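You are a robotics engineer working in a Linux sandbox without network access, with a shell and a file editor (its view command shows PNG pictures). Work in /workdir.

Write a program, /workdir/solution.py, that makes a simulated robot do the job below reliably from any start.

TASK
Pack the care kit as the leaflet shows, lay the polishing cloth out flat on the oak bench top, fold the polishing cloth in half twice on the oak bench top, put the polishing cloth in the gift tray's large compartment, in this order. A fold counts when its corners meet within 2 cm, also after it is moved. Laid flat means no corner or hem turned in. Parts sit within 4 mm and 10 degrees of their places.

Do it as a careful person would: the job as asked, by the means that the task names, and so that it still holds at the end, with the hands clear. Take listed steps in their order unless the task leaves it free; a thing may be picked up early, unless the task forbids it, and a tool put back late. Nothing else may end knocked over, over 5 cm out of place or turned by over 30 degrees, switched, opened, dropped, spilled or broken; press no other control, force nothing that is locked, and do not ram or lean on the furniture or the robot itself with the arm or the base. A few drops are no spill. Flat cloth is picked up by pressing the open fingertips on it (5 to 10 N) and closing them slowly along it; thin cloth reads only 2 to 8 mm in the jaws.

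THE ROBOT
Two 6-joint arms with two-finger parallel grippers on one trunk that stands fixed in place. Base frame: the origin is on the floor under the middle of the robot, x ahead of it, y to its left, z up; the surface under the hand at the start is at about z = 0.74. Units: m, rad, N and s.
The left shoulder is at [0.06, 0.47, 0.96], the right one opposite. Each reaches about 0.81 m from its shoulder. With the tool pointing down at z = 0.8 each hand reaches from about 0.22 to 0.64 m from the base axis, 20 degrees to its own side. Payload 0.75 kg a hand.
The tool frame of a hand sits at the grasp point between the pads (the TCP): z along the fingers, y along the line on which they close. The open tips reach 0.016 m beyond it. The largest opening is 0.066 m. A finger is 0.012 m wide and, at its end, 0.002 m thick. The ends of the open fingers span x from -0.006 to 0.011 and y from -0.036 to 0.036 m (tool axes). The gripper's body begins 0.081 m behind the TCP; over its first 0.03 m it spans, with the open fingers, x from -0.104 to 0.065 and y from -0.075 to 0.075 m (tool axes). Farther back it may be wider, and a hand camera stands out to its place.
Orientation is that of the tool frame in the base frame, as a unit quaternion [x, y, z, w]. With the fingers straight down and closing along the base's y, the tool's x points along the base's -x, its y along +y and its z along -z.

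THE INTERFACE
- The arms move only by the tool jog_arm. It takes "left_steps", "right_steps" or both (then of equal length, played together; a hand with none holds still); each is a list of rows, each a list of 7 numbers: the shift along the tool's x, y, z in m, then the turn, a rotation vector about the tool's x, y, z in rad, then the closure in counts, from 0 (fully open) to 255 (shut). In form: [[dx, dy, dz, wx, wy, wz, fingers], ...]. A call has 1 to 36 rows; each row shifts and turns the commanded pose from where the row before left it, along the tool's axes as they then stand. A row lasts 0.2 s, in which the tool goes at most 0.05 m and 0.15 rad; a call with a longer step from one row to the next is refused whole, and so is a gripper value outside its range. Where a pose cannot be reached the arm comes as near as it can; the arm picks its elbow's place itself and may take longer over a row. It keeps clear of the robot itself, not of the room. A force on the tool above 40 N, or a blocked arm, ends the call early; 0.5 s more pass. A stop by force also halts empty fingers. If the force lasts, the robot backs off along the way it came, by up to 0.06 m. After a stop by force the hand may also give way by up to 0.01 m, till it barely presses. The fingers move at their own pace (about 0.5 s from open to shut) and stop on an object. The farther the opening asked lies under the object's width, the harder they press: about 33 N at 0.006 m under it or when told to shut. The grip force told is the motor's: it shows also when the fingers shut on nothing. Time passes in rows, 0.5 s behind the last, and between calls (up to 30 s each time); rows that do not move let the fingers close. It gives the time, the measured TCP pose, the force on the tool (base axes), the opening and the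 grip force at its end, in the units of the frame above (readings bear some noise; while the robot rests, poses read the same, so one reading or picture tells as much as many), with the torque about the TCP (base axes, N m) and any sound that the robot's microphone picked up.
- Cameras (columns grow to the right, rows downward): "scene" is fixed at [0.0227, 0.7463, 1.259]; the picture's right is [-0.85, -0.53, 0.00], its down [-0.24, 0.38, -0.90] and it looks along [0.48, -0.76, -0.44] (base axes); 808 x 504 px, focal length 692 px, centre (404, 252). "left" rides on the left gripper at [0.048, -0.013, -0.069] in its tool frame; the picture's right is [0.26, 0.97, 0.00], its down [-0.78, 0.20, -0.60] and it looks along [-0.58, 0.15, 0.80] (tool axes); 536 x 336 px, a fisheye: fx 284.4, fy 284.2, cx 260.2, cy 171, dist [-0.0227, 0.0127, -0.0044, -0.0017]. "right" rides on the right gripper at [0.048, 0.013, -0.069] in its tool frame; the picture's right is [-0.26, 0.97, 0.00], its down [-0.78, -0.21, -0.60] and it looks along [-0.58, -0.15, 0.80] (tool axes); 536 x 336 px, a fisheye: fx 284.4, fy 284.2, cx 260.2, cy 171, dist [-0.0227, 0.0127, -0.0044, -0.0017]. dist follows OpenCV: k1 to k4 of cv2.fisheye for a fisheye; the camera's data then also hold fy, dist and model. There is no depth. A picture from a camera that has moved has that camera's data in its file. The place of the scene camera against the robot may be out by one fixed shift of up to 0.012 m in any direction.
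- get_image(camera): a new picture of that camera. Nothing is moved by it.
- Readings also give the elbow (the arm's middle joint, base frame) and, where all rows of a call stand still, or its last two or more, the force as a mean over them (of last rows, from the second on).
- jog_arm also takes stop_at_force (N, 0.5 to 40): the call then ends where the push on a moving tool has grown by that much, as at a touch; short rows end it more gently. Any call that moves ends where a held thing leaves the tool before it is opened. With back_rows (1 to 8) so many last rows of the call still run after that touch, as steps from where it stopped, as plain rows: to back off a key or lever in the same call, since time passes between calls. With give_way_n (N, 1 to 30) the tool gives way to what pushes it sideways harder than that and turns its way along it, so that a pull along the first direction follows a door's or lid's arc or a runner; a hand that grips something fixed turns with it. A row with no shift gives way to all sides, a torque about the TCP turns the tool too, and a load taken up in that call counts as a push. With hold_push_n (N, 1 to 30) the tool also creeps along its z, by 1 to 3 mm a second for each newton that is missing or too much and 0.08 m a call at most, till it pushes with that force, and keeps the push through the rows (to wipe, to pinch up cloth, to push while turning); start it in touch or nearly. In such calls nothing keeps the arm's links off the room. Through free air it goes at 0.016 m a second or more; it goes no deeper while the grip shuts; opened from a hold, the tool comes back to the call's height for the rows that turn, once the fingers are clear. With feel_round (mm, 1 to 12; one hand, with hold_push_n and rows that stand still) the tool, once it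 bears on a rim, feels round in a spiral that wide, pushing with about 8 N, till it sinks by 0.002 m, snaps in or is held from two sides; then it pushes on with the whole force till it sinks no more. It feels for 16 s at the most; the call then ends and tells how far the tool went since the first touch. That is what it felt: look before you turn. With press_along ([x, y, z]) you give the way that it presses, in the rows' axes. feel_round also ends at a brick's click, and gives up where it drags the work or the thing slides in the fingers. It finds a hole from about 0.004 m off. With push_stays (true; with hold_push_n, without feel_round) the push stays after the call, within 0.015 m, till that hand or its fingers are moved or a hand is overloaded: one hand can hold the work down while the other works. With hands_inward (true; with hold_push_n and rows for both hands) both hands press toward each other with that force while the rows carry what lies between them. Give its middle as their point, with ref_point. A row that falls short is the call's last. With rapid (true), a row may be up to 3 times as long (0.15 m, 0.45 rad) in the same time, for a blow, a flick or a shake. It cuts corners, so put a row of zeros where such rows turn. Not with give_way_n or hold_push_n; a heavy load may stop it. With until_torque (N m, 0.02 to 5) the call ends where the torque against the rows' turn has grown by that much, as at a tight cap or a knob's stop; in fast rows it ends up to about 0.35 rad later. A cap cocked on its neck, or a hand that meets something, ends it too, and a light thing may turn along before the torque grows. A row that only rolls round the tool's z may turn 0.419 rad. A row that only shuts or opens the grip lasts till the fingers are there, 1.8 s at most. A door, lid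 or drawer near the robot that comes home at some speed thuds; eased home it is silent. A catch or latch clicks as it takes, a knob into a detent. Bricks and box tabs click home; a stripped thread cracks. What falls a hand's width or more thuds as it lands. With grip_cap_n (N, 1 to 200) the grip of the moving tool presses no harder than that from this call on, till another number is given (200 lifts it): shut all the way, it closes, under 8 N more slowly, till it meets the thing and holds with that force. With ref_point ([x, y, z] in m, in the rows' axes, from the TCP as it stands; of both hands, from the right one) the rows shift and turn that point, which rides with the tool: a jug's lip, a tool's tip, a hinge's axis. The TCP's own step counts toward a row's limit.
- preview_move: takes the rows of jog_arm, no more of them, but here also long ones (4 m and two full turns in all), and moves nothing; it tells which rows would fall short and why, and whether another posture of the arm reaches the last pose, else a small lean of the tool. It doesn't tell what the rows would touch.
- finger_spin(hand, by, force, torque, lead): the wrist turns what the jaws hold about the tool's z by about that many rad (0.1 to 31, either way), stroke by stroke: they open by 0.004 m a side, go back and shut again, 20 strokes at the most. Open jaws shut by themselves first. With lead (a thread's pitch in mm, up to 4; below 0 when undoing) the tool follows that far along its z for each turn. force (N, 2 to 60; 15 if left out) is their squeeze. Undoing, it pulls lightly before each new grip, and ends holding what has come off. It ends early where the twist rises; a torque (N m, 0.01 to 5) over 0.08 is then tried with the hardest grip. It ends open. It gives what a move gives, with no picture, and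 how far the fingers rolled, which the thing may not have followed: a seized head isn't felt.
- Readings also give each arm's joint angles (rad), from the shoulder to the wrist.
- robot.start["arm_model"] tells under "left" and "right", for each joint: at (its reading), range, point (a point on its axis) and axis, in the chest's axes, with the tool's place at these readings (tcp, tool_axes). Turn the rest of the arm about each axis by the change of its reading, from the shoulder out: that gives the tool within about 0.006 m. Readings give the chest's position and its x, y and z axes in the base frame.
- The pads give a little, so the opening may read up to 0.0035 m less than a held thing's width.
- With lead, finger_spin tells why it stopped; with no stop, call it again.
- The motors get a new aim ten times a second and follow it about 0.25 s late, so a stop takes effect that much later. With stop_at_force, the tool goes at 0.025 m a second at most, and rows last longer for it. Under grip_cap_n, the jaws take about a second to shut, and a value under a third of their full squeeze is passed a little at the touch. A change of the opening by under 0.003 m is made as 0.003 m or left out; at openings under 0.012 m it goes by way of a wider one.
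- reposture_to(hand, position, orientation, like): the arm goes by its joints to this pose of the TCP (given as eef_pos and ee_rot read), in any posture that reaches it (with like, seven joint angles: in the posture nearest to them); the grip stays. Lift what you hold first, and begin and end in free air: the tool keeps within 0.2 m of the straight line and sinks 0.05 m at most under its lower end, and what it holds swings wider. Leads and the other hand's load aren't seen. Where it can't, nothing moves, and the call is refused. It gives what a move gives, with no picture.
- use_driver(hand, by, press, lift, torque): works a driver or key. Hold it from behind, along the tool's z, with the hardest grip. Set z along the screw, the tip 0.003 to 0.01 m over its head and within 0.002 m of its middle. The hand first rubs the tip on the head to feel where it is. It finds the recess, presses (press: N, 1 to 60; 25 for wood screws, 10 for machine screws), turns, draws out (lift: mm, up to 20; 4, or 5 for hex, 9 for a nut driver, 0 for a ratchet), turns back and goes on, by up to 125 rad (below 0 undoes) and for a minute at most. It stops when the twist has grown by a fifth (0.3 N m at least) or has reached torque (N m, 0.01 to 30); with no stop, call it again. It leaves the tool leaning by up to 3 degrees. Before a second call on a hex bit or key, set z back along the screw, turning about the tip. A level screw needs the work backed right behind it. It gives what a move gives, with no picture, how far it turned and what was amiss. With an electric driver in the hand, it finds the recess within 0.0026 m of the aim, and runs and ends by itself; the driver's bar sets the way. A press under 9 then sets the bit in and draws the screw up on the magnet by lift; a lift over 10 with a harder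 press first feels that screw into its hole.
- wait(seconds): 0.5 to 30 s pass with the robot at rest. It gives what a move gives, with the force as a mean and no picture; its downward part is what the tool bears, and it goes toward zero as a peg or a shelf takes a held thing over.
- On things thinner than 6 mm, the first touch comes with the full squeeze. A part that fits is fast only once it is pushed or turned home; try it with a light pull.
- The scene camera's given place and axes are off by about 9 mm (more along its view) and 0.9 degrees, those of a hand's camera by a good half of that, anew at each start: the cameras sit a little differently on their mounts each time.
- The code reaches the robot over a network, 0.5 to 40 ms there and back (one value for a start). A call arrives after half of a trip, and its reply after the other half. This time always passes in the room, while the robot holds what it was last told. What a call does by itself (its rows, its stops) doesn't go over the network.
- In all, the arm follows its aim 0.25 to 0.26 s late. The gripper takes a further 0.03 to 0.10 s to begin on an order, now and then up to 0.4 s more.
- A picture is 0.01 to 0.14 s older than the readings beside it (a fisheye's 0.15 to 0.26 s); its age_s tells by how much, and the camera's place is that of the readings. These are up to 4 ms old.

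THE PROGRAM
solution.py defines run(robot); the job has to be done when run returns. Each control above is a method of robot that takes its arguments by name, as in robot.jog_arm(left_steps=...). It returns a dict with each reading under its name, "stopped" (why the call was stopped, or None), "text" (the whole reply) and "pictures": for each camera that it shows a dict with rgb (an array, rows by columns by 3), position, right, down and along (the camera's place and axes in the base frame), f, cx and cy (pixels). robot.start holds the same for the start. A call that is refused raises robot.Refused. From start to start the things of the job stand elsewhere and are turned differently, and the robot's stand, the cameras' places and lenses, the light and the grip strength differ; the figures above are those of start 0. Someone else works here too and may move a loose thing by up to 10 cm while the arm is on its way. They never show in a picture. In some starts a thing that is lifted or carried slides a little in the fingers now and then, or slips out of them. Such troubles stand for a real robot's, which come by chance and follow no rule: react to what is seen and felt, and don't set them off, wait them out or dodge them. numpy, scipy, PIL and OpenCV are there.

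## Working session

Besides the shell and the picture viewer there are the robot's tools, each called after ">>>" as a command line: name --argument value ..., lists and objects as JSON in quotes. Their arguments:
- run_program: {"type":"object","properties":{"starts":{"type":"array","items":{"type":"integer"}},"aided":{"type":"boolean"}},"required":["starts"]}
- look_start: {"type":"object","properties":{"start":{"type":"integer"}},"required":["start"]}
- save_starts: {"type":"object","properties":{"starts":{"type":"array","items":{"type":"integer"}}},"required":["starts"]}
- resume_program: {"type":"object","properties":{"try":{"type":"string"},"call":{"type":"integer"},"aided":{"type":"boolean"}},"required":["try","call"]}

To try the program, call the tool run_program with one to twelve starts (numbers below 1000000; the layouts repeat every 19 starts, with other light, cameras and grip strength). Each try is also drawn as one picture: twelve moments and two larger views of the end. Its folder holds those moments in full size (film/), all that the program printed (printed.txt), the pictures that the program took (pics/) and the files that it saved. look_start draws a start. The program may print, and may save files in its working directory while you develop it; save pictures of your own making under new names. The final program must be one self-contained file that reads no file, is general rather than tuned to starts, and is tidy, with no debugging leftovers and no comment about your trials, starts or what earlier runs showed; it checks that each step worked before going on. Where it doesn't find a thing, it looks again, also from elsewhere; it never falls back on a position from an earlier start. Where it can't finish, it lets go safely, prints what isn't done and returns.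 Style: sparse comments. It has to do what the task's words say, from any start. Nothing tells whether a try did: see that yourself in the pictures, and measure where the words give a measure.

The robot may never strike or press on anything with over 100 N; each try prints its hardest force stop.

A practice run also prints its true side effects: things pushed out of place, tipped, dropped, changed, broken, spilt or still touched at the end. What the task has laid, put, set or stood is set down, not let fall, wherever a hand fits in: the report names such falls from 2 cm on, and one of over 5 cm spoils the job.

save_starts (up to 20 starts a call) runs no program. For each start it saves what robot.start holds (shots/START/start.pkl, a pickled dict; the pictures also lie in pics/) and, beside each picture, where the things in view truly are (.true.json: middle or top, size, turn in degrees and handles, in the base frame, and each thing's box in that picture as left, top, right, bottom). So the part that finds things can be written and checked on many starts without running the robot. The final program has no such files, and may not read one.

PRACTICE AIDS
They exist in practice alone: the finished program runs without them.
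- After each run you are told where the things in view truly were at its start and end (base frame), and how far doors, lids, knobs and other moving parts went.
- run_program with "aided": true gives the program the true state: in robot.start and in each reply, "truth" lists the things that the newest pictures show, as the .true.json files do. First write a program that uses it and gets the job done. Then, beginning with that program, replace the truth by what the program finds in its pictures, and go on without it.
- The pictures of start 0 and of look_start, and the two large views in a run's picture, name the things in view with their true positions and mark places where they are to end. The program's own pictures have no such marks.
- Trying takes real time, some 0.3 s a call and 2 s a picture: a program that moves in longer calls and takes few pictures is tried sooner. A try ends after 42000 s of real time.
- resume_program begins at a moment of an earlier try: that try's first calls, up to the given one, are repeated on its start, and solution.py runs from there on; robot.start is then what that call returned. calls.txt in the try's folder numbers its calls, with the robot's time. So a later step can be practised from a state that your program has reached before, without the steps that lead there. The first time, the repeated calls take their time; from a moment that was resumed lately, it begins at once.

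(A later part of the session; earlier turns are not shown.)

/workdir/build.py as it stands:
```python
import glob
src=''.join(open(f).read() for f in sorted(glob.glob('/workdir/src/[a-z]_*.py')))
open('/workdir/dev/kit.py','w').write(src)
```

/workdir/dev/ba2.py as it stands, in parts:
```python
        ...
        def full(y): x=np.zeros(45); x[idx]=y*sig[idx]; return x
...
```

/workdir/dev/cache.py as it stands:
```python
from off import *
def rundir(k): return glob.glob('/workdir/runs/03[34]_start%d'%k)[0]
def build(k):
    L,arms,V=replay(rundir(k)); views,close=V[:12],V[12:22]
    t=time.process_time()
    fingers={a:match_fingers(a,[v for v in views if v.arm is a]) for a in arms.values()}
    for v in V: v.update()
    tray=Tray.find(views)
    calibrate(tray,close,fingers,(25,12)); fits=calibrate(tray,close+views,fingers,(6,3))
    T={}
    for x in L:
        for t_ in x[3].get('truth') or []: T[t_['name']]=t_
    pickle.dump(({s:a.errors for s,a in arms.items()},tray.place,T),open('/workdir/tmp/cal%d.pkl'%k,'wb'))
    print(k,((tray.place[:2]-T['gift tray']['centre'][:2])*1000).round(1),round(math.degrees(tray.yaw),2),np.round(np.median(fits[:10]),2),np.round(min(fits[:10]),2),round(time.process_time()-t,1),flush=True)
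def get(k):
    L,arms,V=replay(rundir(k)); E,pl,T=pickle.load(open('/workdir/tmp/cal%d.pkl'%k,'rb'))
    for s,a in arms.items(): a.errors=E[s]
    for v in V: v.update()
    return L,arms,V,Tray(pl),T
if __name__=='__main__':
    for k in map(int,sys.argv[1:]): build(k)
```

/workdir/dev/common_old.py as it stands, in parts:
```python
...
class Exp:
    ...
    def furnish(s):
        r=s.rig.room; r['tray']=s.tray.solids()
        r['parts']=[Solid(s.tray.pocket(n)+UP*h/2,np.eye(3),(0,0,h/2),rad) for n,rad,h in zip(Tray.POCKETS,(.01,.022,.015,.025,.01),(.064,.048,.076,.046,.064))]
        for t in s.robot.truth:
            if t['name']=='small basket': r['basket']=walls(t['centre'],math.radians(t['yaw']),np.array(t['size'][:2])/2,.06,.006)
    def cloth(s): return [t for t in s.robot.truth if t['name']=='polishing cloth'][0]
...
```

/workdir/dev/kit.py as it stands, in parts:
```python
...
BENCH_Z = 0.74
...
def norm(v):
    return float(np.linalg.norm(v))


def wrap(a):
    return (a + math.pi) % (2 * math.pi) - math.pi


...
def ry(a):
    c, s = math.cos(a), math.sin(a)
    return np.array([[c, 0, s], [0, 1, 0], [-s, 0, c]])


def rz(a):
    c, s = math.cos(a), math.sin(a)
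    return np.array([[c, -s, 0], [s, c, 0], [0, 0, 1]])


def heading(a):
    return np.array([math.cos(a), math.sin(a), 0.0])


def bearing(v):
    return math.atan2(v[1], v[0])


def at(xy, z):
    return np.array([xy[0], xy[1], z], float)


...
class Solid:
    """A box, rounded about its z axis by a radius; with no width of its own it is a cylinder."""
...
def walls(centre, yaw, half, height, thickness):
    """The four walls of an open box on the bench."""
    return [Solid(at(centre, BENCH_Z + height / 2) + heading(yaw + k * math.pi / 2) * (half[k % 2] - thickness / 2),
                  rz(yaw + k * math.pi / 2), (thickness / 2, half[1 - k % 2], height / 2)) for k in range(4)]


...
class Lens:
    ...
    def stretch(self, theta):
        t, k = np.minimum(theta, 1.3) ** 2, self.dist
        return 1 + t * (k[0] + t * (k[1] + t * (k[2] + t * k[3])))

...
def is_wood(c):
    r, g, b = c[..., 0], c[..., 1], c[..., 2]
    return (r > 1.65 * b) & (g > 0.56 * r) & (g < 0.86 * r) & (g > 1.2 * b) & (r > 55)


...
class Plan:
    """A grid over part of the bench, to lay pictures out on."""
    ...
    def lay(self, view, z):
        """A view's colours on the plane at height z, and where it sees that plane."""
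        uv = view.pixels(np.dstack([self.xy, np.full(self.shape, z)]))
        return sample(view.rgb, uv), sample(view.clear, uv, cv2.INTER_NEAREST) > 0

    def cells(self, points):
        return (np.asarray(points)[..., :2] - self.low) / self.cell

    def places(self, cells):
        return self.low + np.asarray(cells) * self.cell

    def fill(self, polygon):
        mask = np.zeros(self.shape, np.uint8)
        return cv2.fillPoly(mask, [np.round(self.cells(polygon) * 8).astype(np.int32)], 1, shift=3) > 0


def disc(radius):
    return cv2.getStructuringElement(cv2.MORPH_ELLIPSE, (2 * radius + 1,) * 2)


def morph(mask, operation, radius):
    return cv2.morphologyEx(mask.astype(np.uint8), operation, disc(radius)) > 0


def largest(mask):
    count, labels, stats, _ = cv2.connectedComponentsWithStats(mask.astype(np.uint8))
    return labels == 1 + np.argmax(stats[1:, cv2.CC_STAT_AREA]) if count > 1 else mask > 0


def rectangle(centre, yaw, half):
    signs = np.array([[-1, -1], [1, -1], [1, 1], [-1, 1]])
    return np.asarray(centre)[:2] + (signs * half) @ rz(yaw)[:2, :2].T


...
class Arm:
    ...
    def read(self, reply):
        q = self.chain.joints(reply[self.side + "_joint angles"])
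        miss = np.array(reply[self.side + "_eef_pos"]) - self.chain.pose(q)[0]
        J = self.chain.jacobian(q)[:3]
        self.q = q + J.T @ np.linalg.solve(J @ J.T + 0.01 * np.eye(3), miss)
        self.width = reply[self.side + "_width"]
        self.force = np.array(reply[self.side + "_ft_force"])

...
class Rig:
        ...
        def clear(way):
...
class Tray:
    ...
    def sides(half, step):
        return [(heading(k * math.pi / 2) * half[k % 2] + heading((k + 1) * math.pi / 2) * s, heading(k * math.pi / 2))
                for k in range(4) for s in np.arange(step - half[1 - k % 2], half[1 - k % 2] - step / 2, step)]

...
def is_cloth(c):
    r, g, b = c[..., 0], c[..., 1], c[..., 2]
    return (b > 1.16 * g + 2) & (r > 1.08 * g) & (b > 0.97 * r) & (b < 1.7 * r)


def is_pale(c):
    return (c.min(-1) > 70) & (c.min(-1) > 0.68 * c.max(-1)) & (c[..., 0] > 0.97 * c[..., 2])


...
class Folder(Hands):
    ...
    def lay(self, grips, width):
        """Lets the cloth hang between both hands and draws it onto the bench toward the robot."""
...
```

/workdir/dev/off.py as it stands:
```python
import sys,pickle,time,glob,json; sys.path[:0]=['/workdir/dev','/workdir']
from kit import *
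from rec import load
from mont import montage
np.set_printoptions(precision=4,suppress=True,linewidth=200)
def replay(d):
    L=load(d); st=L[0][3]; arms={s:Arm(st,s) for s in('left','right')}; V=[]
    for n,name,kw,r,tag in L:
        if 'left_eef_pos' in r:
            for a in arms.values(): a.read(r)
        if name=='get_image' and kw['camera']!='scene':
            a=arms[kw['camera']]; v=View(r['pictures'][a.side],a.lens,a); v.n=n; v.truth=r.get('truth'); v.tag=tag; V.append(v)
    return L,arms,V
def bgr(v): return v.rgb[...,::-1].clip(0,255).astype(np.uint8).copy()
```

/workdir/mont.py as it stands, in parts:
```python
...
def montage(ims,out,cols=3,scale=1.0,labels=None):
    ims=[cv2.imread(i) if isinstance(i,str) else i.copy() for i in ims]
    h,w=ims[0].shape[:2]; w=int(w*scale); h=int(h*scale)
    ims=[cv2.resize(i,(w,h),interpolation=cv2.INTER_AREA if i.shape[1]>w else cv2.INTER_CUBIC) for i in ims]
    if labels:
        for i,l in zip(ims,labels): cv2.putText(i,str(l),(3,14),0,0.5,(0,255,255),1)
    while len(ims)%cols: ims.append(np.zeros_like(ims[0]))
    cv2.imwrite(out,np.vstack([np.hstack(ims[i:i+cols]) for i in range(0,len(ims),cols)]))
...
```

View /workdir/tmp/m.png

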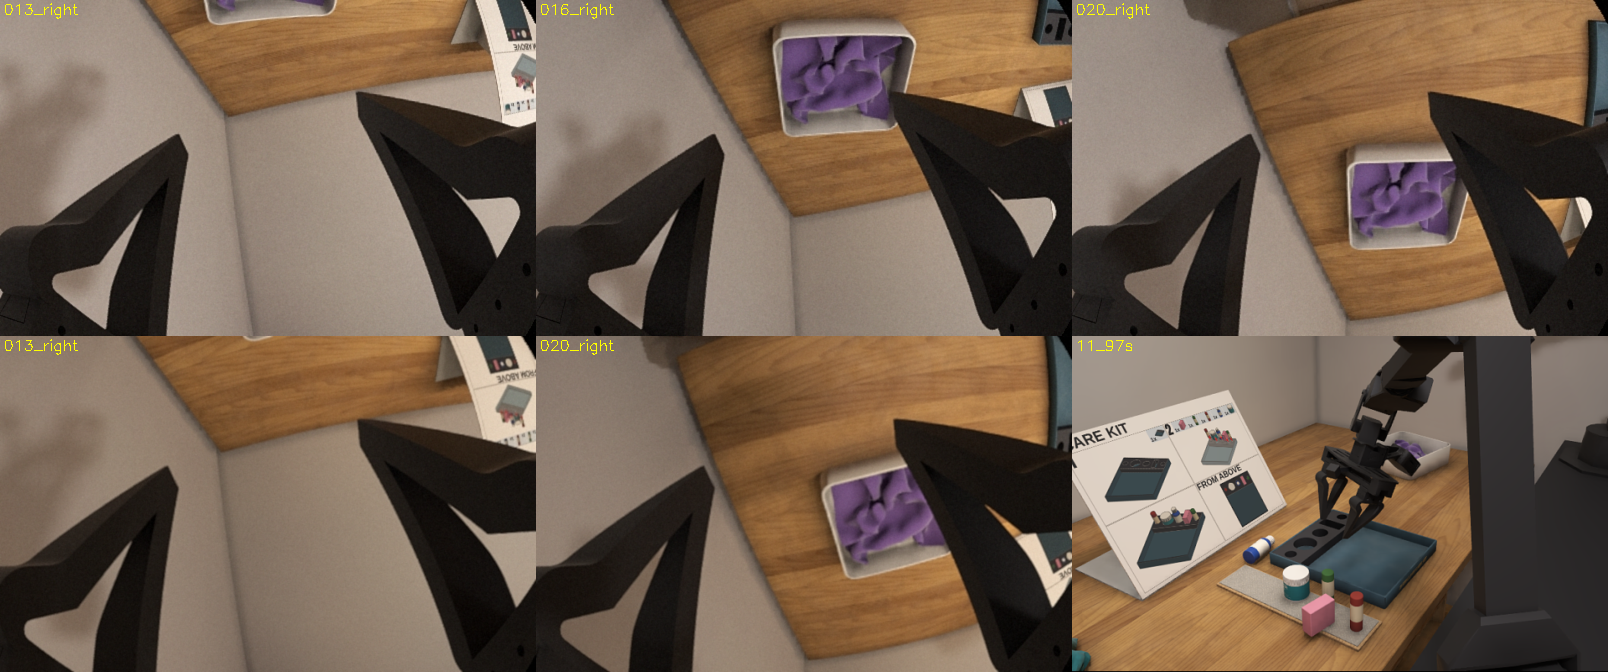

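```bash
cd /workdir && cat > src/g_bench.py <<'E'


def bare(plan, views, heights=(BENCH_Z,)):
    """How many views look through each cell of a plan onto wood, and how many see the cell."""
    wood, seen = np.zeros((2, *plan.shape), np.float32)
    for view in views:
        for z in heights:
            colours, free = plan.lay(view, z)
            wood += free & is_wood(colours)
            seen += free
    return wood, seen


def fit_box(plan, inside, outside, half, ring=0.012):
    """The place and yaw at which a rectangle best covers `inside` with `outside` round it, and how well."""
    patch = Plan(-np.full(2, norm(half) + 2 * ring) // plan.cell * plan.cell, np.full(2, norm(half) + 2 * ring), plan.cell)
    anchor = tuple(int(round(k)) for k in patch.cells(np.zeros(2)))
    inside, outside = inside.astype(np.float32), outside.astype(np.float32)

    def fit(yaw):
        gap = (np.abs(patch.xy @ rz(yaw)[:2, :2]) - half).max(-1)
        body, rim = np.clip(0.5 - gap / plan.cell, 0, 1), np.clip(1 - np.abs(gap) / ring, 0, 1)
        body, rim = body / body.sum(), rim * (1 - 2 * body) / rim.sum()
        score = sum(cv2.filter2D(image, -1, kernel.astype(np.float32), anchor=anchor, borderType=cv2.BORDER_CONSTANT)
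                    for image, kernel in ((inside - outside, body), (outside, 2 * rim)))
        k = np.unravel_index(np.argmax(score), score.shape)
        return float(score[k]) / 2, yaw, tuple(plan.xy[k])
    rough = max(fit(yaw) for yaw in np.arange(-math.pi / 2, math.pi / 2, 0.06))[1]
    score, yaw, place = max(fit(rough + turn) for turn in np.arange(-0.05, 0.051, 0.01))
    return at(place, 0), yaw, score


class Bench:
    """The bench's edges and what stands on it besides the kit."""
    PLAN = Plan((0.05, -0.95), (1.2, 0.95), 0.004)
    LEAFLET, BOARD = np.array([0.0965, 0.21, 0.1325]), np.array([0.15, 0.0375, 0.004])

    def __init__(self, views, tray):
        plan = self.PLAN
        wood, seen = bare(plan, views)
        top = largest(morph(wood > 0.6 * np.maximum(seen, 1), cv2.MORPH_OPEN, 4))
        x, y = np.where(top[..., None], plan.xy, np.nan).transpose(2, 0, 1)
        rows, columns = x[top.any(1)], y[:, top.any(0)]
        self.front, self.back = np.percentile(np.nanmin(rows, 1), 40), np.percentile(np.nanmax(rows, 1), 85)
        self.sides = {-1: np.percentile(np.nanmin(columns, 0), 40), 1: np.percentile(np.nanmax(columns, 0), 60)}
        self.solids = {"walls": [Solid((0.7, y + side * 0.1, 1), np.eye(3), (1, 0.1, 1)) for side, y in self.sides.items()]}
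        low, high = np.array([self.front, self.sides[-1]]), np.array([self.back, self.sides[1]])
        covered = (wood == 0) & plan.fill(rectangle((low + high) / 2, 0, (high - low) / 2 - 0.01))
        covered &= ~plan.fill(tray.footprint(0.004))
        self.board = None
        place, yaw, score = fit_box(plan, covered, wood > 0, self.LEAFLET[:2])
        if score > 0.6:
            lean = math.atan2(self.LEAFLET[0], self.LEAFLET[2])
            self.solids["leaflet"] = [
                Solid(at(place, BENCH_Z + self.LEAFLET[2]), rz(yaw) @ ry(lean), (0.003, 0.213, norm(self.LEAFLET[::2]))),
                Solid(at(place + 0.06 * heading(yaw), BENCH_Z), rz(yaw), (0.05, 0.213, self.LEAFLET[2]))]
            covered &= ~plan.fill(rectangle(place + 0.2 * heading(yaw), yaw, self.LEAFLET[:2] + (0.205, 0.06)))
        place, yaw, score = fit_box(plan, covered, wood > 0, self.BOARD[:2])
        if score > 0.7:
            self.board = Solid(at(place, BENCH_Z + self.BOARD[2]), rz(yaw), self.BOARD)
            self.solids["board"] = [self.board]
        count, labels = cv2.connectedComponents(morph(covered, cv2.MORPH_OPEN, 15).astype(np.uint8))
        self.solids["clutter"] = []
        for k in range(1, count):
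            middle, size, degrees = cv2.minAreaRect((plan.xy[labels == k] * 1000).astype(np.float32))
            self.solids["clutter"].append(Solid(at(np.array(middle) / 1000, BENCH_Z), rz(math.radians(degrees)),
                                                (size[0] / 2000 + 0.02, size[1] / 2000 + 0.02, 0.08)))


class Basket:
    """The basket that holds the cloth at first."""
    HALF, HEIGHT = np.array([0.0975, 0.0975]), 0.06

    def __init__(self, place, yaw):
        self.place, self.yaw = place, yaw

    @classmethod
    def find(cls, views, plan):
        low, seen = bare(plan, views, (BENCH_Z + 0.012,))
        wood = low + bare(plan, views, (BENCH_Z + cls.HEIGHT - 0.003,))[0]
        fabric = sum(free & (is_cloth(colours) | is_pale(colours))
                     for colours, free in (plan.lay(view, BENCH_Z + 0.012) for view in views))
        place, yaw, score = fit_box(plan, (wood == 0) * fabric / np.maximum(seen, 1), wood > 0, cls.HALF)
        return cls(place, wrap(4 * yaw) / 4) if score > 0.7 else None

    def footprint(self, margin=0.0):
        return rectangle(self.place, self.yaw, self.HALF + margin)

    def solids(self):
        return walls(self.place, self.yaw, self.HALF + 0.002, self.HEIGHT, 0.008)
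E
python3 build.py; cat > dev/m2.py <<'E'
from cache import *
import kit
fb=kit.fit_box; sc=[]
def f(*a,**k):
    r=fb(*a,**k); sc.append(round(r[2],2)); return r
kit.fit_box=f
for k in range(19):
    L,arms,V,tray,T=get(k); t=time.process_time(); sc.clear()
    off=at(tray.place[:2]-T['gift tray']['centre'][:2],0)
    b=Bench(V[:22],tray); B=Basket.find(V[:22],Bench.PLAN)
    def err(c,yaw,n,m=2):
        if n not in T: return 'x'
        return '%s %4.1f'%(((c-off-T[n]['centre'])[:2]*1000).round(),math.degrees(wrap(m*(yaw-math.radians(T[n]['yaw']+90)))/m))
    lf=b.solids['leaflet'][0]
    print(k,np.round([b.front-off[0],b.back,b.sides[-1],b.sides[1]],3),'L',err(lf.centre,bearing(lf.R[:,0]),'care kit leaflet'),'B',b.board and err(b.board.centre,bearing(b.board.R[:,0]),'care goods board'),'K',B and err(B.place,B.yaw,'small basket',4),[s.centre[:2].round(2).tolist() for s in b.solids['clutter']],sc,round(time.process_time()-t,1))
E
OMP_NUM_THREADS=1 python3 dev/m2.py
```

```text
0 [ 0.241  1.054 -0.626  0.93 ] L [7. 6.]  1.0 B None K None [[0.61, -0.45]] [0.74, 0.42, 0.66] 3.2Traceback (most recent call last):
  File "/workdir/dev/m2.py", line 14, in <module>
    lf=b.solids['leaflet'][0]
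       ~~~~~~~~^^^^^^^^^^^
KeyError: 'leaflet'
```

```bash
cd /workdir && cat > dev/m3.py <<'E'
from cache import *
ims=[]
for k in (0,1,3,5):
    L,arms,V,tray,T=get(k)
    w,s=bare(Bench.PLAN,V[:22])
    ims.append(np.dstack([255*(w>0),255*(w>0.15*s),255*w/np.maximum(s,1)]).astype(np.uint8)[::-1])
montage(ims,'tmp/m.png',4,1.3)
E
OMP_NUM_THREADS=1 python3 dev/m3.py
```

```text
(no output)
```

View /workdir/tmp/m.png

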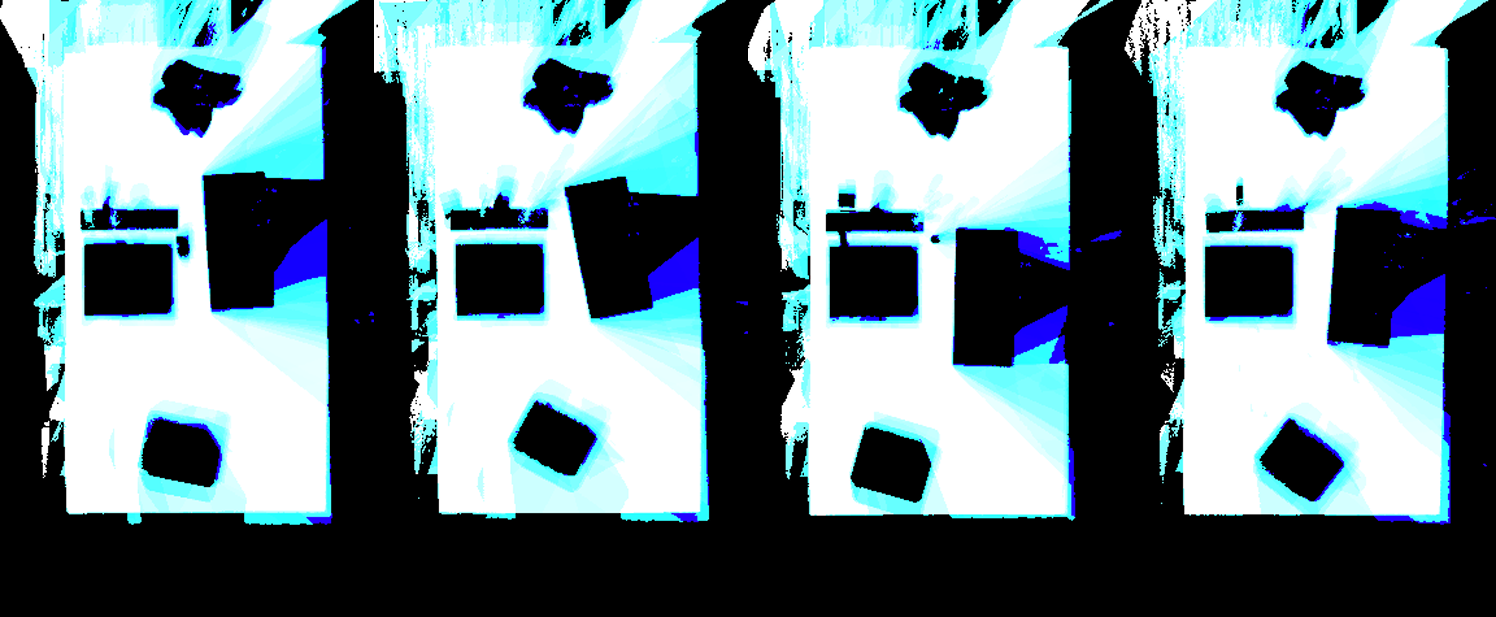

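```bash
cd /workdir && cat > dev/m3.py <<'E'
from cache import *
ims=[]
for k in (0,1,3,5,11,13):
    L,arms,V,tray,T=get(k)
    c=np.array(T['polishing cloth']['centre'][:2]); plan=Plan(c-.2,c+.2,.002)
    C,S=map(np.array,zip(*[plan.lay(v,BENCH_Z+.059) for v in V[:22]]))
    w=(is_wood(C)&S).sum(0); s=S.sum(0); p=(is_pale(C)&S).sum(0); cl=(is_cloth(C)&S).sum(0)
    mean=(C*S[...,None]).sum(0)/np.maximum(s,1)[...,None]
    ims+= [mean[::-1,:,::-1].clip(0,255).astype(np.uint8),np.dstack([255*cl/np.maximum(s,1),255*p/np.maximum(s,1),255*(w>0)]).astype(np.uint8)[::-1]]
montage(ims,'tmp/m.png',6,1.3)
E
OMP_NUM_THREADS=1 python3 dev/m3.py
```

```text
(no output)
```

View /workdir/tmp/m.png

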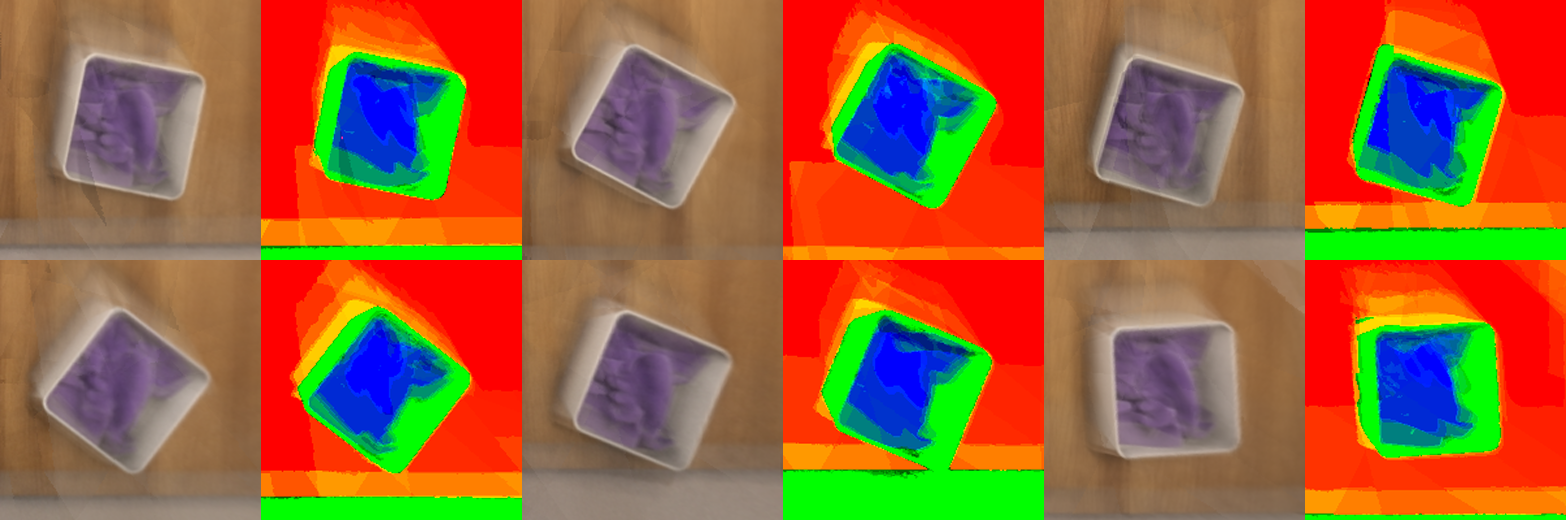

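```bash
cd /workdir && cat > src/g_bench.py <<'E'


def mosaic(plan, views, z, measure):
    """The mean of a measure of colour over all views of the plane at height z."""
    total, count = np.zeros((2, *plan.shape), np.float32)
    for view in views:
        colours, seen = plan.lay(view, z)
        total += seen * measure(colours)
        count += seen
    return total / np.maximum(count, 1)


def fit_box(plan, image, half, filled=True):
    """The place and yaw at which a rectangle, or its rim alone, best matches an image, and how well."""
    size = math.ceil((norm(half) + 0.02) / plan.cell)
    grid = plan.cell * np.dstack(np.meshgrid(*[np.arange(-size, size + 1)] * 2))

    def fit(yaw):
        gap = (np.abs(grid @ rz(yaw)[:2, :2]) - half).max(-1) / plan.cell
        body, rim = np.clip(0.5 - gap, 0, 1), np.clip(1 - np.abs(gap) / (3 if filled else 1.5), 0, 1)
        kernel = (body / body.sum() / 2 + rim * (2 * body - 1) / rim.sum()) if filled else rim / rim.sum()
        score = cv2.filter2D(image.astype(np.float32), -1, kernel.astype(np.float32), borderType=cv2.BORDER_CONSTANT)
        k = np.unravel_index(np.argmax(score), score.shape)
        return float(score[k]), yaw, tuple(plan.xy[k])
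    rough = max(fit(yaw) for yaw in np.arange(-math.pi / 2, math.pi / 2, 0.06))[1]
    score, yaw, place = max(fit(rough + turn) for turn in np.arange(-0.05, 0.051, 0.01))
    return at(place, 0), yaw, score


class Bench:
    """The bench's edges and what stands on it besides the kit."""
    PLAN = Plan((0.1, -0.95), (1.15, 0.95), 0.004)
    LEAFLET, BOARD = np.array([0.0965, 0.21, 0.1325]), np.array([0.15, 0.0375, 0.004])

    def __init__(self, views, tray):
        plan = self.PLAN
        wood = mosaic(plan, views, BENCH_Z, is_wood)
        x, y = plan.xy[0, :, 0], plan.xy[:, 0, 1]
        self.front, back = self.ends(x, np.percentile(wood, 60, axis=0), tray.footprint()[:, 0])
        right, left = self.ends(y, wood[:, (x > self.front) & (x < back)].mean(1), tray.footprint(0.2)[:, 1])
        self.sides = {-1: right, 1: left}
        self.solids = {"walls": [Solid((0.7, y + side * 0.1, 1), np.eye(3), (1, 0.1, 1)) for side, y in self.sides.items()]}
        covered = (wood < 0.2) & plan.fill([(self.front, right), (back, right), (back, left), (self.front, left)])
        covered &= ~plan.fill(tray.footprint(0.004))
        place, yaw, score = fit_box(plan, covered, self.LEAFLET[:2])
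        if score > 0.7:
            lean = math.atan2(self.LEAFLET[0], self.LEAFLET[2])
            self.solids["leaflet"] = [
                Solid(at(place, BENCH_Z + self.LEAFLET[2]), rz(yaw) @ ry(lean), (0.003, 0.213, norm(self.LEAFLET[::2]))),
                Solid(at(place + 0.06 * heading(yaw), BENCH_Z), rz(yaw), (0.05, 0.213, self.LEAFLET[2]))]
            covered &= ~plan.fill(rectangle(place + 0.2 * heading(yaw), yaw, self.LEAFLET[:2] + (0.205, 0.06)))
        bulky = morph(covered, cv2.MORPH_OPEN, 15)
        place, yaw, score = fit_box(plan, covered & ~bulky, self.BOARD[:2] - 0.004)
        if score > 0.6:
            self.solids["board"] = [Solid(at(place, BENCH_Z + self.BOARD[2]), rz(yaw), self.BOARD)]
        count, labels = cv2.connectedComponents(bulky.astype(np.uint8))
        cloth, self.solids["clutter"] = mosaic(plan, views, BENCH_Z, is_cloth), []
        for k in range(1, count):
            if cloth[labels == k].mean() < 0.1:
                middle, size, degrees = cv2.minAreaRect((plan.xy[labels == k] * 1000).astype(np.float32))
                self.solids["clutter"].append(Solid(at(np.array(middle) / 1000, BENCH_Z), rz(math.radians(degrees)),
                                                    (size[0] / 2000 + 0.03, size[1] / 2000 + 0.03, 0.08)))


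class Basket:
    """The basket that holds the cloth at first."""
    RIM, HEIGHT = np.array([0.093, 0.098]), 0.06

    def __init__(self, place, yaw):
        self.place, self.yaw = place, yaw

    @classmethod
    def find(cls, views, near):
        plan = Plan(near[:2] - 0.25, near[:2] + 0.25, 0.002)
        light = mosaic(plan, views, BENCH_Z + cls.HEIGHT - 0.001, lambda c: c[..., 2])
        ridge = light - cv2.morphologyEx(light, cv2.MORPH_OPEN, disc(3))
        place, yaw, score = fit_box(plan, np.minimum(ridge / 15, 1), cls.RIM, filled=False)
        return cls(place, yaw) if score > 0.45 else None

    def footprint(self, margin=0.0):
        return rectangle(self.place, self.yaw, self.RIM + margin)

    def solids(self):
        return walls(self.place, self.yaw, self.RIM + 0.003, self.HEIGHT, 0.007)
E
python3 build.py; sed -i 's/B=Basket.find(V\[:22\],Bench.PLAN)/B=Basket.find(V[:22],Outline(V[:12],.76).centre)/' dev/m2.py; OMP_NUM_THREADS=1 python3 dev/m2.py
```

```text
Traceback (most recent call last):
  File "/workdir/dev/m2.py", line 10, in <module>
    b=Bench(V[:22],tray); B=Basket.find(V[:22],Outline(V[:12],.76).centre)
  File "/workdir/dev/kit.py", line 903, in __init__
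    self.front, back = self.ends(x, np.percentile(wood, 60, axis=0), tray.footprint()[:, 0])
                       ^^^^^^^^^
AttributeError: 'Bench' object has no attribute 'ends'
```

```bash
cd /workdir && python3 - <<'E'
s=open('src/g_bench.py').read()
s=s.replace('''0.03, 0.08)))

''','''0.03, 0.08)))

    @staticmethod
    def ends(places, wood, within):
        """Where the wood begins and ends on either side of a stretch."""
        rise = ndimage.gaussian_filter1d(wood, 1, order=1)
        return places[np.argmax(rise * (places < within.min()))], places[np.argmin(rise * (places > within.max()))]

''',1).replace("np.percentile(wood, 60, axis=0), tray.footprint()[:, 0]","wood.mean(0), tray.footprint(0.015)[:, 0] + [0, 0.3, 0.3, 0]")
open('src/g_bench.py','w').write(s)
s=open('dev/m2.py').read()
s=s.replace("    lf=","    b.board=b.solids.get('board',[None])[0]\n    lf=")
open('dev/m2.py','w').write(s)
E
python3 build.py; OMP_NUM_THREADS=1 python3 dev/m2.py
```

```text
Traceback (most recent call last):
  File "/workdir/dev/m2.py", line 16, in <module>
    print(k,np.round([b.front-off[0],b.back,b.sides[-1],b.sides[1]],3),'L',err(lf.centre,bearing(lf.R[:,0]),'care kit leaflet'),'B',b.board and err(b.board.centre,bearing(b.board.R[:,0]),'care goods board'),'K',B and err(B.place,B.yaw,'small basket',4),[s.centre[:2].round(2).tolist() for s in b.solids['clutter']],sc,round(time.process_time()-t,1))
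                                     ^^^^^^
AttributeError: 'Bench' object has no attribute 'back'
```

```bash
cd /workdir && sed -i 's/ + \[0, 0.3, 0.3, 0\]//; s/self.front, back = /self.front, self.back = /; s/x < back/x < self.back/; s/(back, right), (back, left)/(self.back, right), (self.back, left)/' src/g_bench.py; python3 build.py; OMP_NUM_THREADS=1 python3 dev/m2.py
```

```text
0 [ 0.243  1.056 -0.63   0.806] L [5. 6.]  0.4 B [-1.  7.] -0.0 K [3. 3.]  1.1 [[0.64, 0.65]] [0.73, 0.74, 0.82] 1.9
1 [ 0.246  1.056 -0.63   0.81 ] L [10.  4.]  1.4 B [3. 6.]  1.5 K [5. 1.]  0.9 [[0.62, 0.67]] [0.73, 0.67, 0.85] 1.7
2 [ 0.243  1.044 -0.634  0.81 ] L [ 8. -2.] -0.3 B [-1.  6.] -0.0 K [-3.  0.]  0.3 [[0.64, 0.65]] [0.76, 0.72, 0.89] 1.7Traceback (most recent call last):
  File "/workdir/dev/m2.py", line 15, in <module>
    lf=b.solids['leaflet'][0]
       ~~~~~~~~^^^^^^^^^^^
KeyError: 'leaflet'
```

```bash
cd /workdir && python3 - <<'E'
s=open('src/g_bench.py').read()
s=s.replace("self.ends(x, wood.mean(0)","self.ends(x, (wood ** 4).mean(0)").replace("self.ends(y, wood[:, (x > self.front) & (x < self.back)].mean(1)","self.ends(y, (wood ** 4)[:, x > self.front].mean(1)")
s=s.replace('''fit_box(plan, covered, self.LEAFLET[:2])
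        if score > 0.7:
''','''fit_box(plan, covered, self.LEAFLET[:2] - (0.02, 0))
        if score > 0.6:
            place += 0.02 * heading(yaw)
''').replace("if score > 0.6:\n            self.solids[\"board\"]","if score > 0.5:\n            self.solids[\"board\"]")
open('src/g_bench.py','w').write(s)
E
python3 build.py; OMP_NUM_THREADS=1 python3 dev/m2.py
```

```text
0 [ 0.243  1.052 -0.63   0.81 ] L [5. 4.]  0.4 B [-1.  7.] -0.0 K [3. 3.]  1.1 [[0.64, 0.65]] [0.72, 0.74, 0.82] 1.8
1 [ 0.246  1.056 -0.63   0.818] L [10.  4.]  1.4 B [3. 6.]  1.5 K [5. 1.]  0.9 [[0.62, 0.67]] [0.71, 0.67, 0.85] 1.7
2 [ 0.243  1.04  -0.634  0.81 ] L [ 8. -2.] -0.3 B [-1.  6.] -0.0 K [-3.  0.]  0.3 [[0.64, 0.65]] [0.73, 0.72, 0.89] 1.5
3 [ 0.243  1.032 -0.638  0.802] L [4. 5.] -0.2 B [-1.  6.] -0.0 K [-6.  3.] -0.1 [[0.63, 0.64]] [0.69, 0.71, 0.81] 1.6
4 [ 0.243  1.048 -0.63   0.81 ] L [5. 7.]  0.5 B [-1. 10.] -0.0 K [4. 1.]  0.5 [[0.61, 0.67]] [0.72, 0.73, 0.9] 1.6
5 [ 0.24   1.028 -0.634  0.802] L [7. 1.] -0.1 B [7. 6.]  0.2 K [-7.  1.] -0.9 [[0.64, 0.65]] [0.67, 0.74, 0.75] 1.5
6 [ 0.194  1.    -0.63   0.81 ] L [5. 3.]  1.0 B [-0.  6.]  0.4 K [3. 4.]  0.2 [] [0.7, 0.75, 0.89] 1.6
7 [ 0.241  1.044 -0.634  0.81 ] L [9. 3.] -0.5 B [-3.  6.]  1.7 K [-1.  2.] -0.1 [[0.64, 0.65]] [0.7, 0.73, 0.72] 1.7
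8 [ 0.244  1.044 -0.634  0.81 ] L [194.  -9.] -10.0 B [7. 8.] -0.0 K [0. 0.] -0.0 [[0.78, 0.03]] [0.7, 0.77, 0.8] 1.7
9 [ 0.242  1.024 -0.63   0.81 ] L [9. 4.]  0.1 B [6. 6.]  0.5 K [1. 1.]  0.4 [[0.63, 0.62]] [0.67, 0.75, 0.9] 1.7
10 [ 0.242  1.048 -0.642  0.806] L [ 8. -2.] -0.5 B [-2.  5.] -0.0 K [-7.  0.] -0.6 [[0.64, 0.64]] [0.65, 0.78, 0.85] 1.7
11 [ 0.244  1.048 -0.634  0.81 ] L [10.  1.]  0.4 B [8. 5.]  0.2 K [-1. -2.] -0.4 [[0.63, 0.65]] [0.74, 0.72, 0.77] 1.7
12 [ 0.244  1.06  -0.63   0.81 ] L [7. 4.]  0.2 B [4. 6.] -0.0 K [3. 1.]  0.6 [[0.63, 0.66]] [0.74, 0.76, 0.87] 1.7
13 [ 0.242  1.044 -0.634  0.806] L [ 7. -1.]  0.1 B [6. 6.] -0.0 K [0. 1.]  0.4 [[0.63, 0.65]] [0.73, 0.78, 0.82] 1.7
14 [ 0.193  0.988 -0.626  0.81 ] L [5. 4.]  1.5 B [0. 4.]  1.0 K [3. 5.]  0.4 [[0.56, 0.68]] [0.73, 0.71, 0.72] 1.7
15 [ 0.244  1.056 -0.634  0.806] L [7. 2.]  0.3 B [5. 5.]  0.4 K [ 2. -0.]  0.2 [] [0.69, 0.71, 0.89] 1.7Traceback (most recent call last):
  File "/workdir/dev/m2.py", line 15, in <module>
    lf=b.solids['leaflet'][0]
       ~~~~~~~~^^^^^^^^^^^
KeyError: 'leaflet'
```

```bash
cd /workdir && python3 - <<'E'
s=open('src/g_bench.py').read()
s=s.replace("self.front, self.back = self.ends(x, (wood ** 4).mean(0), tray.footprint(0.015)[:, 0])","self.front = self.ends(x, wood.mean(0), tray.footprint(0.015)[:, 0])[0]\n        self.back = self.ends(x, np.percentile(wood, 85, axis=0), tray.footprint()[:, 0])[1]").replace("(wood ** 4)[:, x","wood[:, x")
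s=s.replace("fit_box(plan, covered, self.LEAFLET[:2] - (0.02, 0))\n        if score > 0.6:","fit_box(plan, covered * (1 - 0.3 * x), self.LEAFLET[:2] - (0.02, 0))\n        if score > 0.4:")
s=s.replace("fit_box(plan, covered & ~bulky, self","fit_box(plan, raised & morph(covered & ~bulky, cv2.MORPH_DILATE, 3), self")
s=s.replace("        bulky = morph(covered, cv2.MORPH_OPEN, 15)\n","        bulky = morph(morph(covered, cv2.MORPH_CLOSE, 2), cv2.MORPH_OPEN, 16)\n        raised = mosaic(plan, views, BENCH_Z + 2 * self.BOARD[2], is_wood) < 0.3\n")
open('src/g_bench.py','w').write(s)
E
python3 build.py; OMP_NUM_THREADS=1 python3 dev/m2.py
```

```text
0 [ 0.243  1.056 -0.63   0.806] L [5. 4.]  0.4 B [-1. -1.] -0.0 K [3. 3.]  1.1 [[0.63, 0.66]] [0.56, 0.8, 0.82] 2.0
1 [ 0.246  1.056 -0.63   0.81 ] L [10.  4.]  1.4 B [-1.  2.]  1.0 K [5. 1.]  0.9 [[0.62, 0.66]] [0.55, 0.82, 0.85] 1.8
2 [ 0.243  1.044 -0.634  0.806] L [ 8. -2.] -0.3 B [-1.  2.] -0.0 K [-3.  0.]  0.3 [[0.63, 0.65]] [0.56, 0.84, 0.89] 1.8
3 [ 0.155  1.036 -0.638  0.802] L [4. 5.] -0.2 B [-1.  2.] -0.0 K [-6.  3.] -0.1 [[0.63, 0.65]] [0.53, 0.87, 0.81] 1.9
4 [ 0.243  1.048 -0.63   0.81 ] L [5. 7.]  0.5 B [-1.  2.] -0.0 K [4. 1.]  0.5 [[0.62, 0.66]] [0.56, 0.9, 0.9] 1.8
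5 [ 0.24   1.048 -0.638  0.802] L [7. 1.] -0.1 B [-1.  2.]  0.2 K [-7.  1.] -0.9 [[0.64, 0.65]] [0.52, 0.78, 0.75] 1.8
6 [ 0.194  1.004 -0.63   0.81 ] L [5. 3.]  1.0 B [-0.  2.]  1.0 K [3. 4.]  0.2 [[0.57, 0.66]] [0.55, 0.87, 0.89] 1.8
7 [ 0.241  1.048 -0.634  0.806] L [9. 3.] -0.5 B [-3.  2.] -0.0 K [-1.  2.] -0.1 [[0.64, 0.65]] [0.55, 0.87, 0.72] 1.9
8 [ 0.244  1.056 -0.638  0.81 ] L [10. -2.] -0.3 B [3. 4.] -0.0 K [0. 0.] -0.0 [[0.64, 0.65]] [0.51, 0.8, 0.8] 1.9
9 [ 0.242  1.048 -0.634  0.806] L [9. 4.]  0.1 B [-2.  2.] -0.0 K [1. 1.]  0.4 [[0.62, 0.66]] [0.52, 0.86, 0.9] 1.9
10 [ 0.158  1.052 -0.642  0.806] L [ 8. -2.] -0.5 B [-2.  1.] -0.0 K [-7.  0.] -0.6 [[0.64, 0.65]] [0.51, 0.87, 0.85] 1.9
11 [ 0.24   1.052 -0.638  0.81 ] L [10.  1.]  0.4 B [-0.  1.]  0.2 K [-1. -2.] -0.4 [[0.63, 0.66]] [0.57, 0.79, 0.77] 1.8
12 [ 0.244  1.064 -0.63   0.81 ] L [7. 4.]  0.2 B [-0.  2.] -0.0 K [3. 1.]  0.6 [[0.63, 0.66]] [0.57, 0.85, 0.87] 1.8
13 [ 0.242  1.048 -0.638  0.806] L [ 7. -1.]  0.1 B [-2.  2.]  0.5 K [0. 1.]  0.4 [[0.63, 0.65]] [0.57, 0.84, 0.82] 1.8
14 [ 0.189  0.988 -0.626  0.81 ] L [5. 4.]  1.5 B [-4.  0.]  0.4 K [3. 5.]  0.4 [[0.57, 0.66]] [0.58, 0.82, 0.72] 1.9
15 [ 0.244  1.06  -0.634  0.806] L [7. 2.]  0.3 B [-3.  1.]  0.4 K [ 2. -0.]  0.2 [[0.63, 0.66]] [0.53, 0.82, 0.89] 1.8
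16 [ 0.244  1.052 -0.634  0.806] L [8. 4.] -0.2 B [-0.  2.] -0.0 K [-1.  2.] -0.1 [[0.63, 0.66]] [0.54, 0.86, 0.84] 1.8
17 [ 0.24   1.056 -0.634  0.802] L [6. 1.] -0.6 B [ 0. -0.] -0.0 K [-5.  0.] -0.7 [[0.64, 0.65]] [0.52, 0.78, 0.85] 1.9
18 [ 0.244  1.052 -0.63   0.806] L [7. 6.]  0.9 B [-4.  2.] -0.0 K [4. 1.]  0.7 [[0.63, 0.66]] [0.56, 0.86, 0.84] 1.7
```

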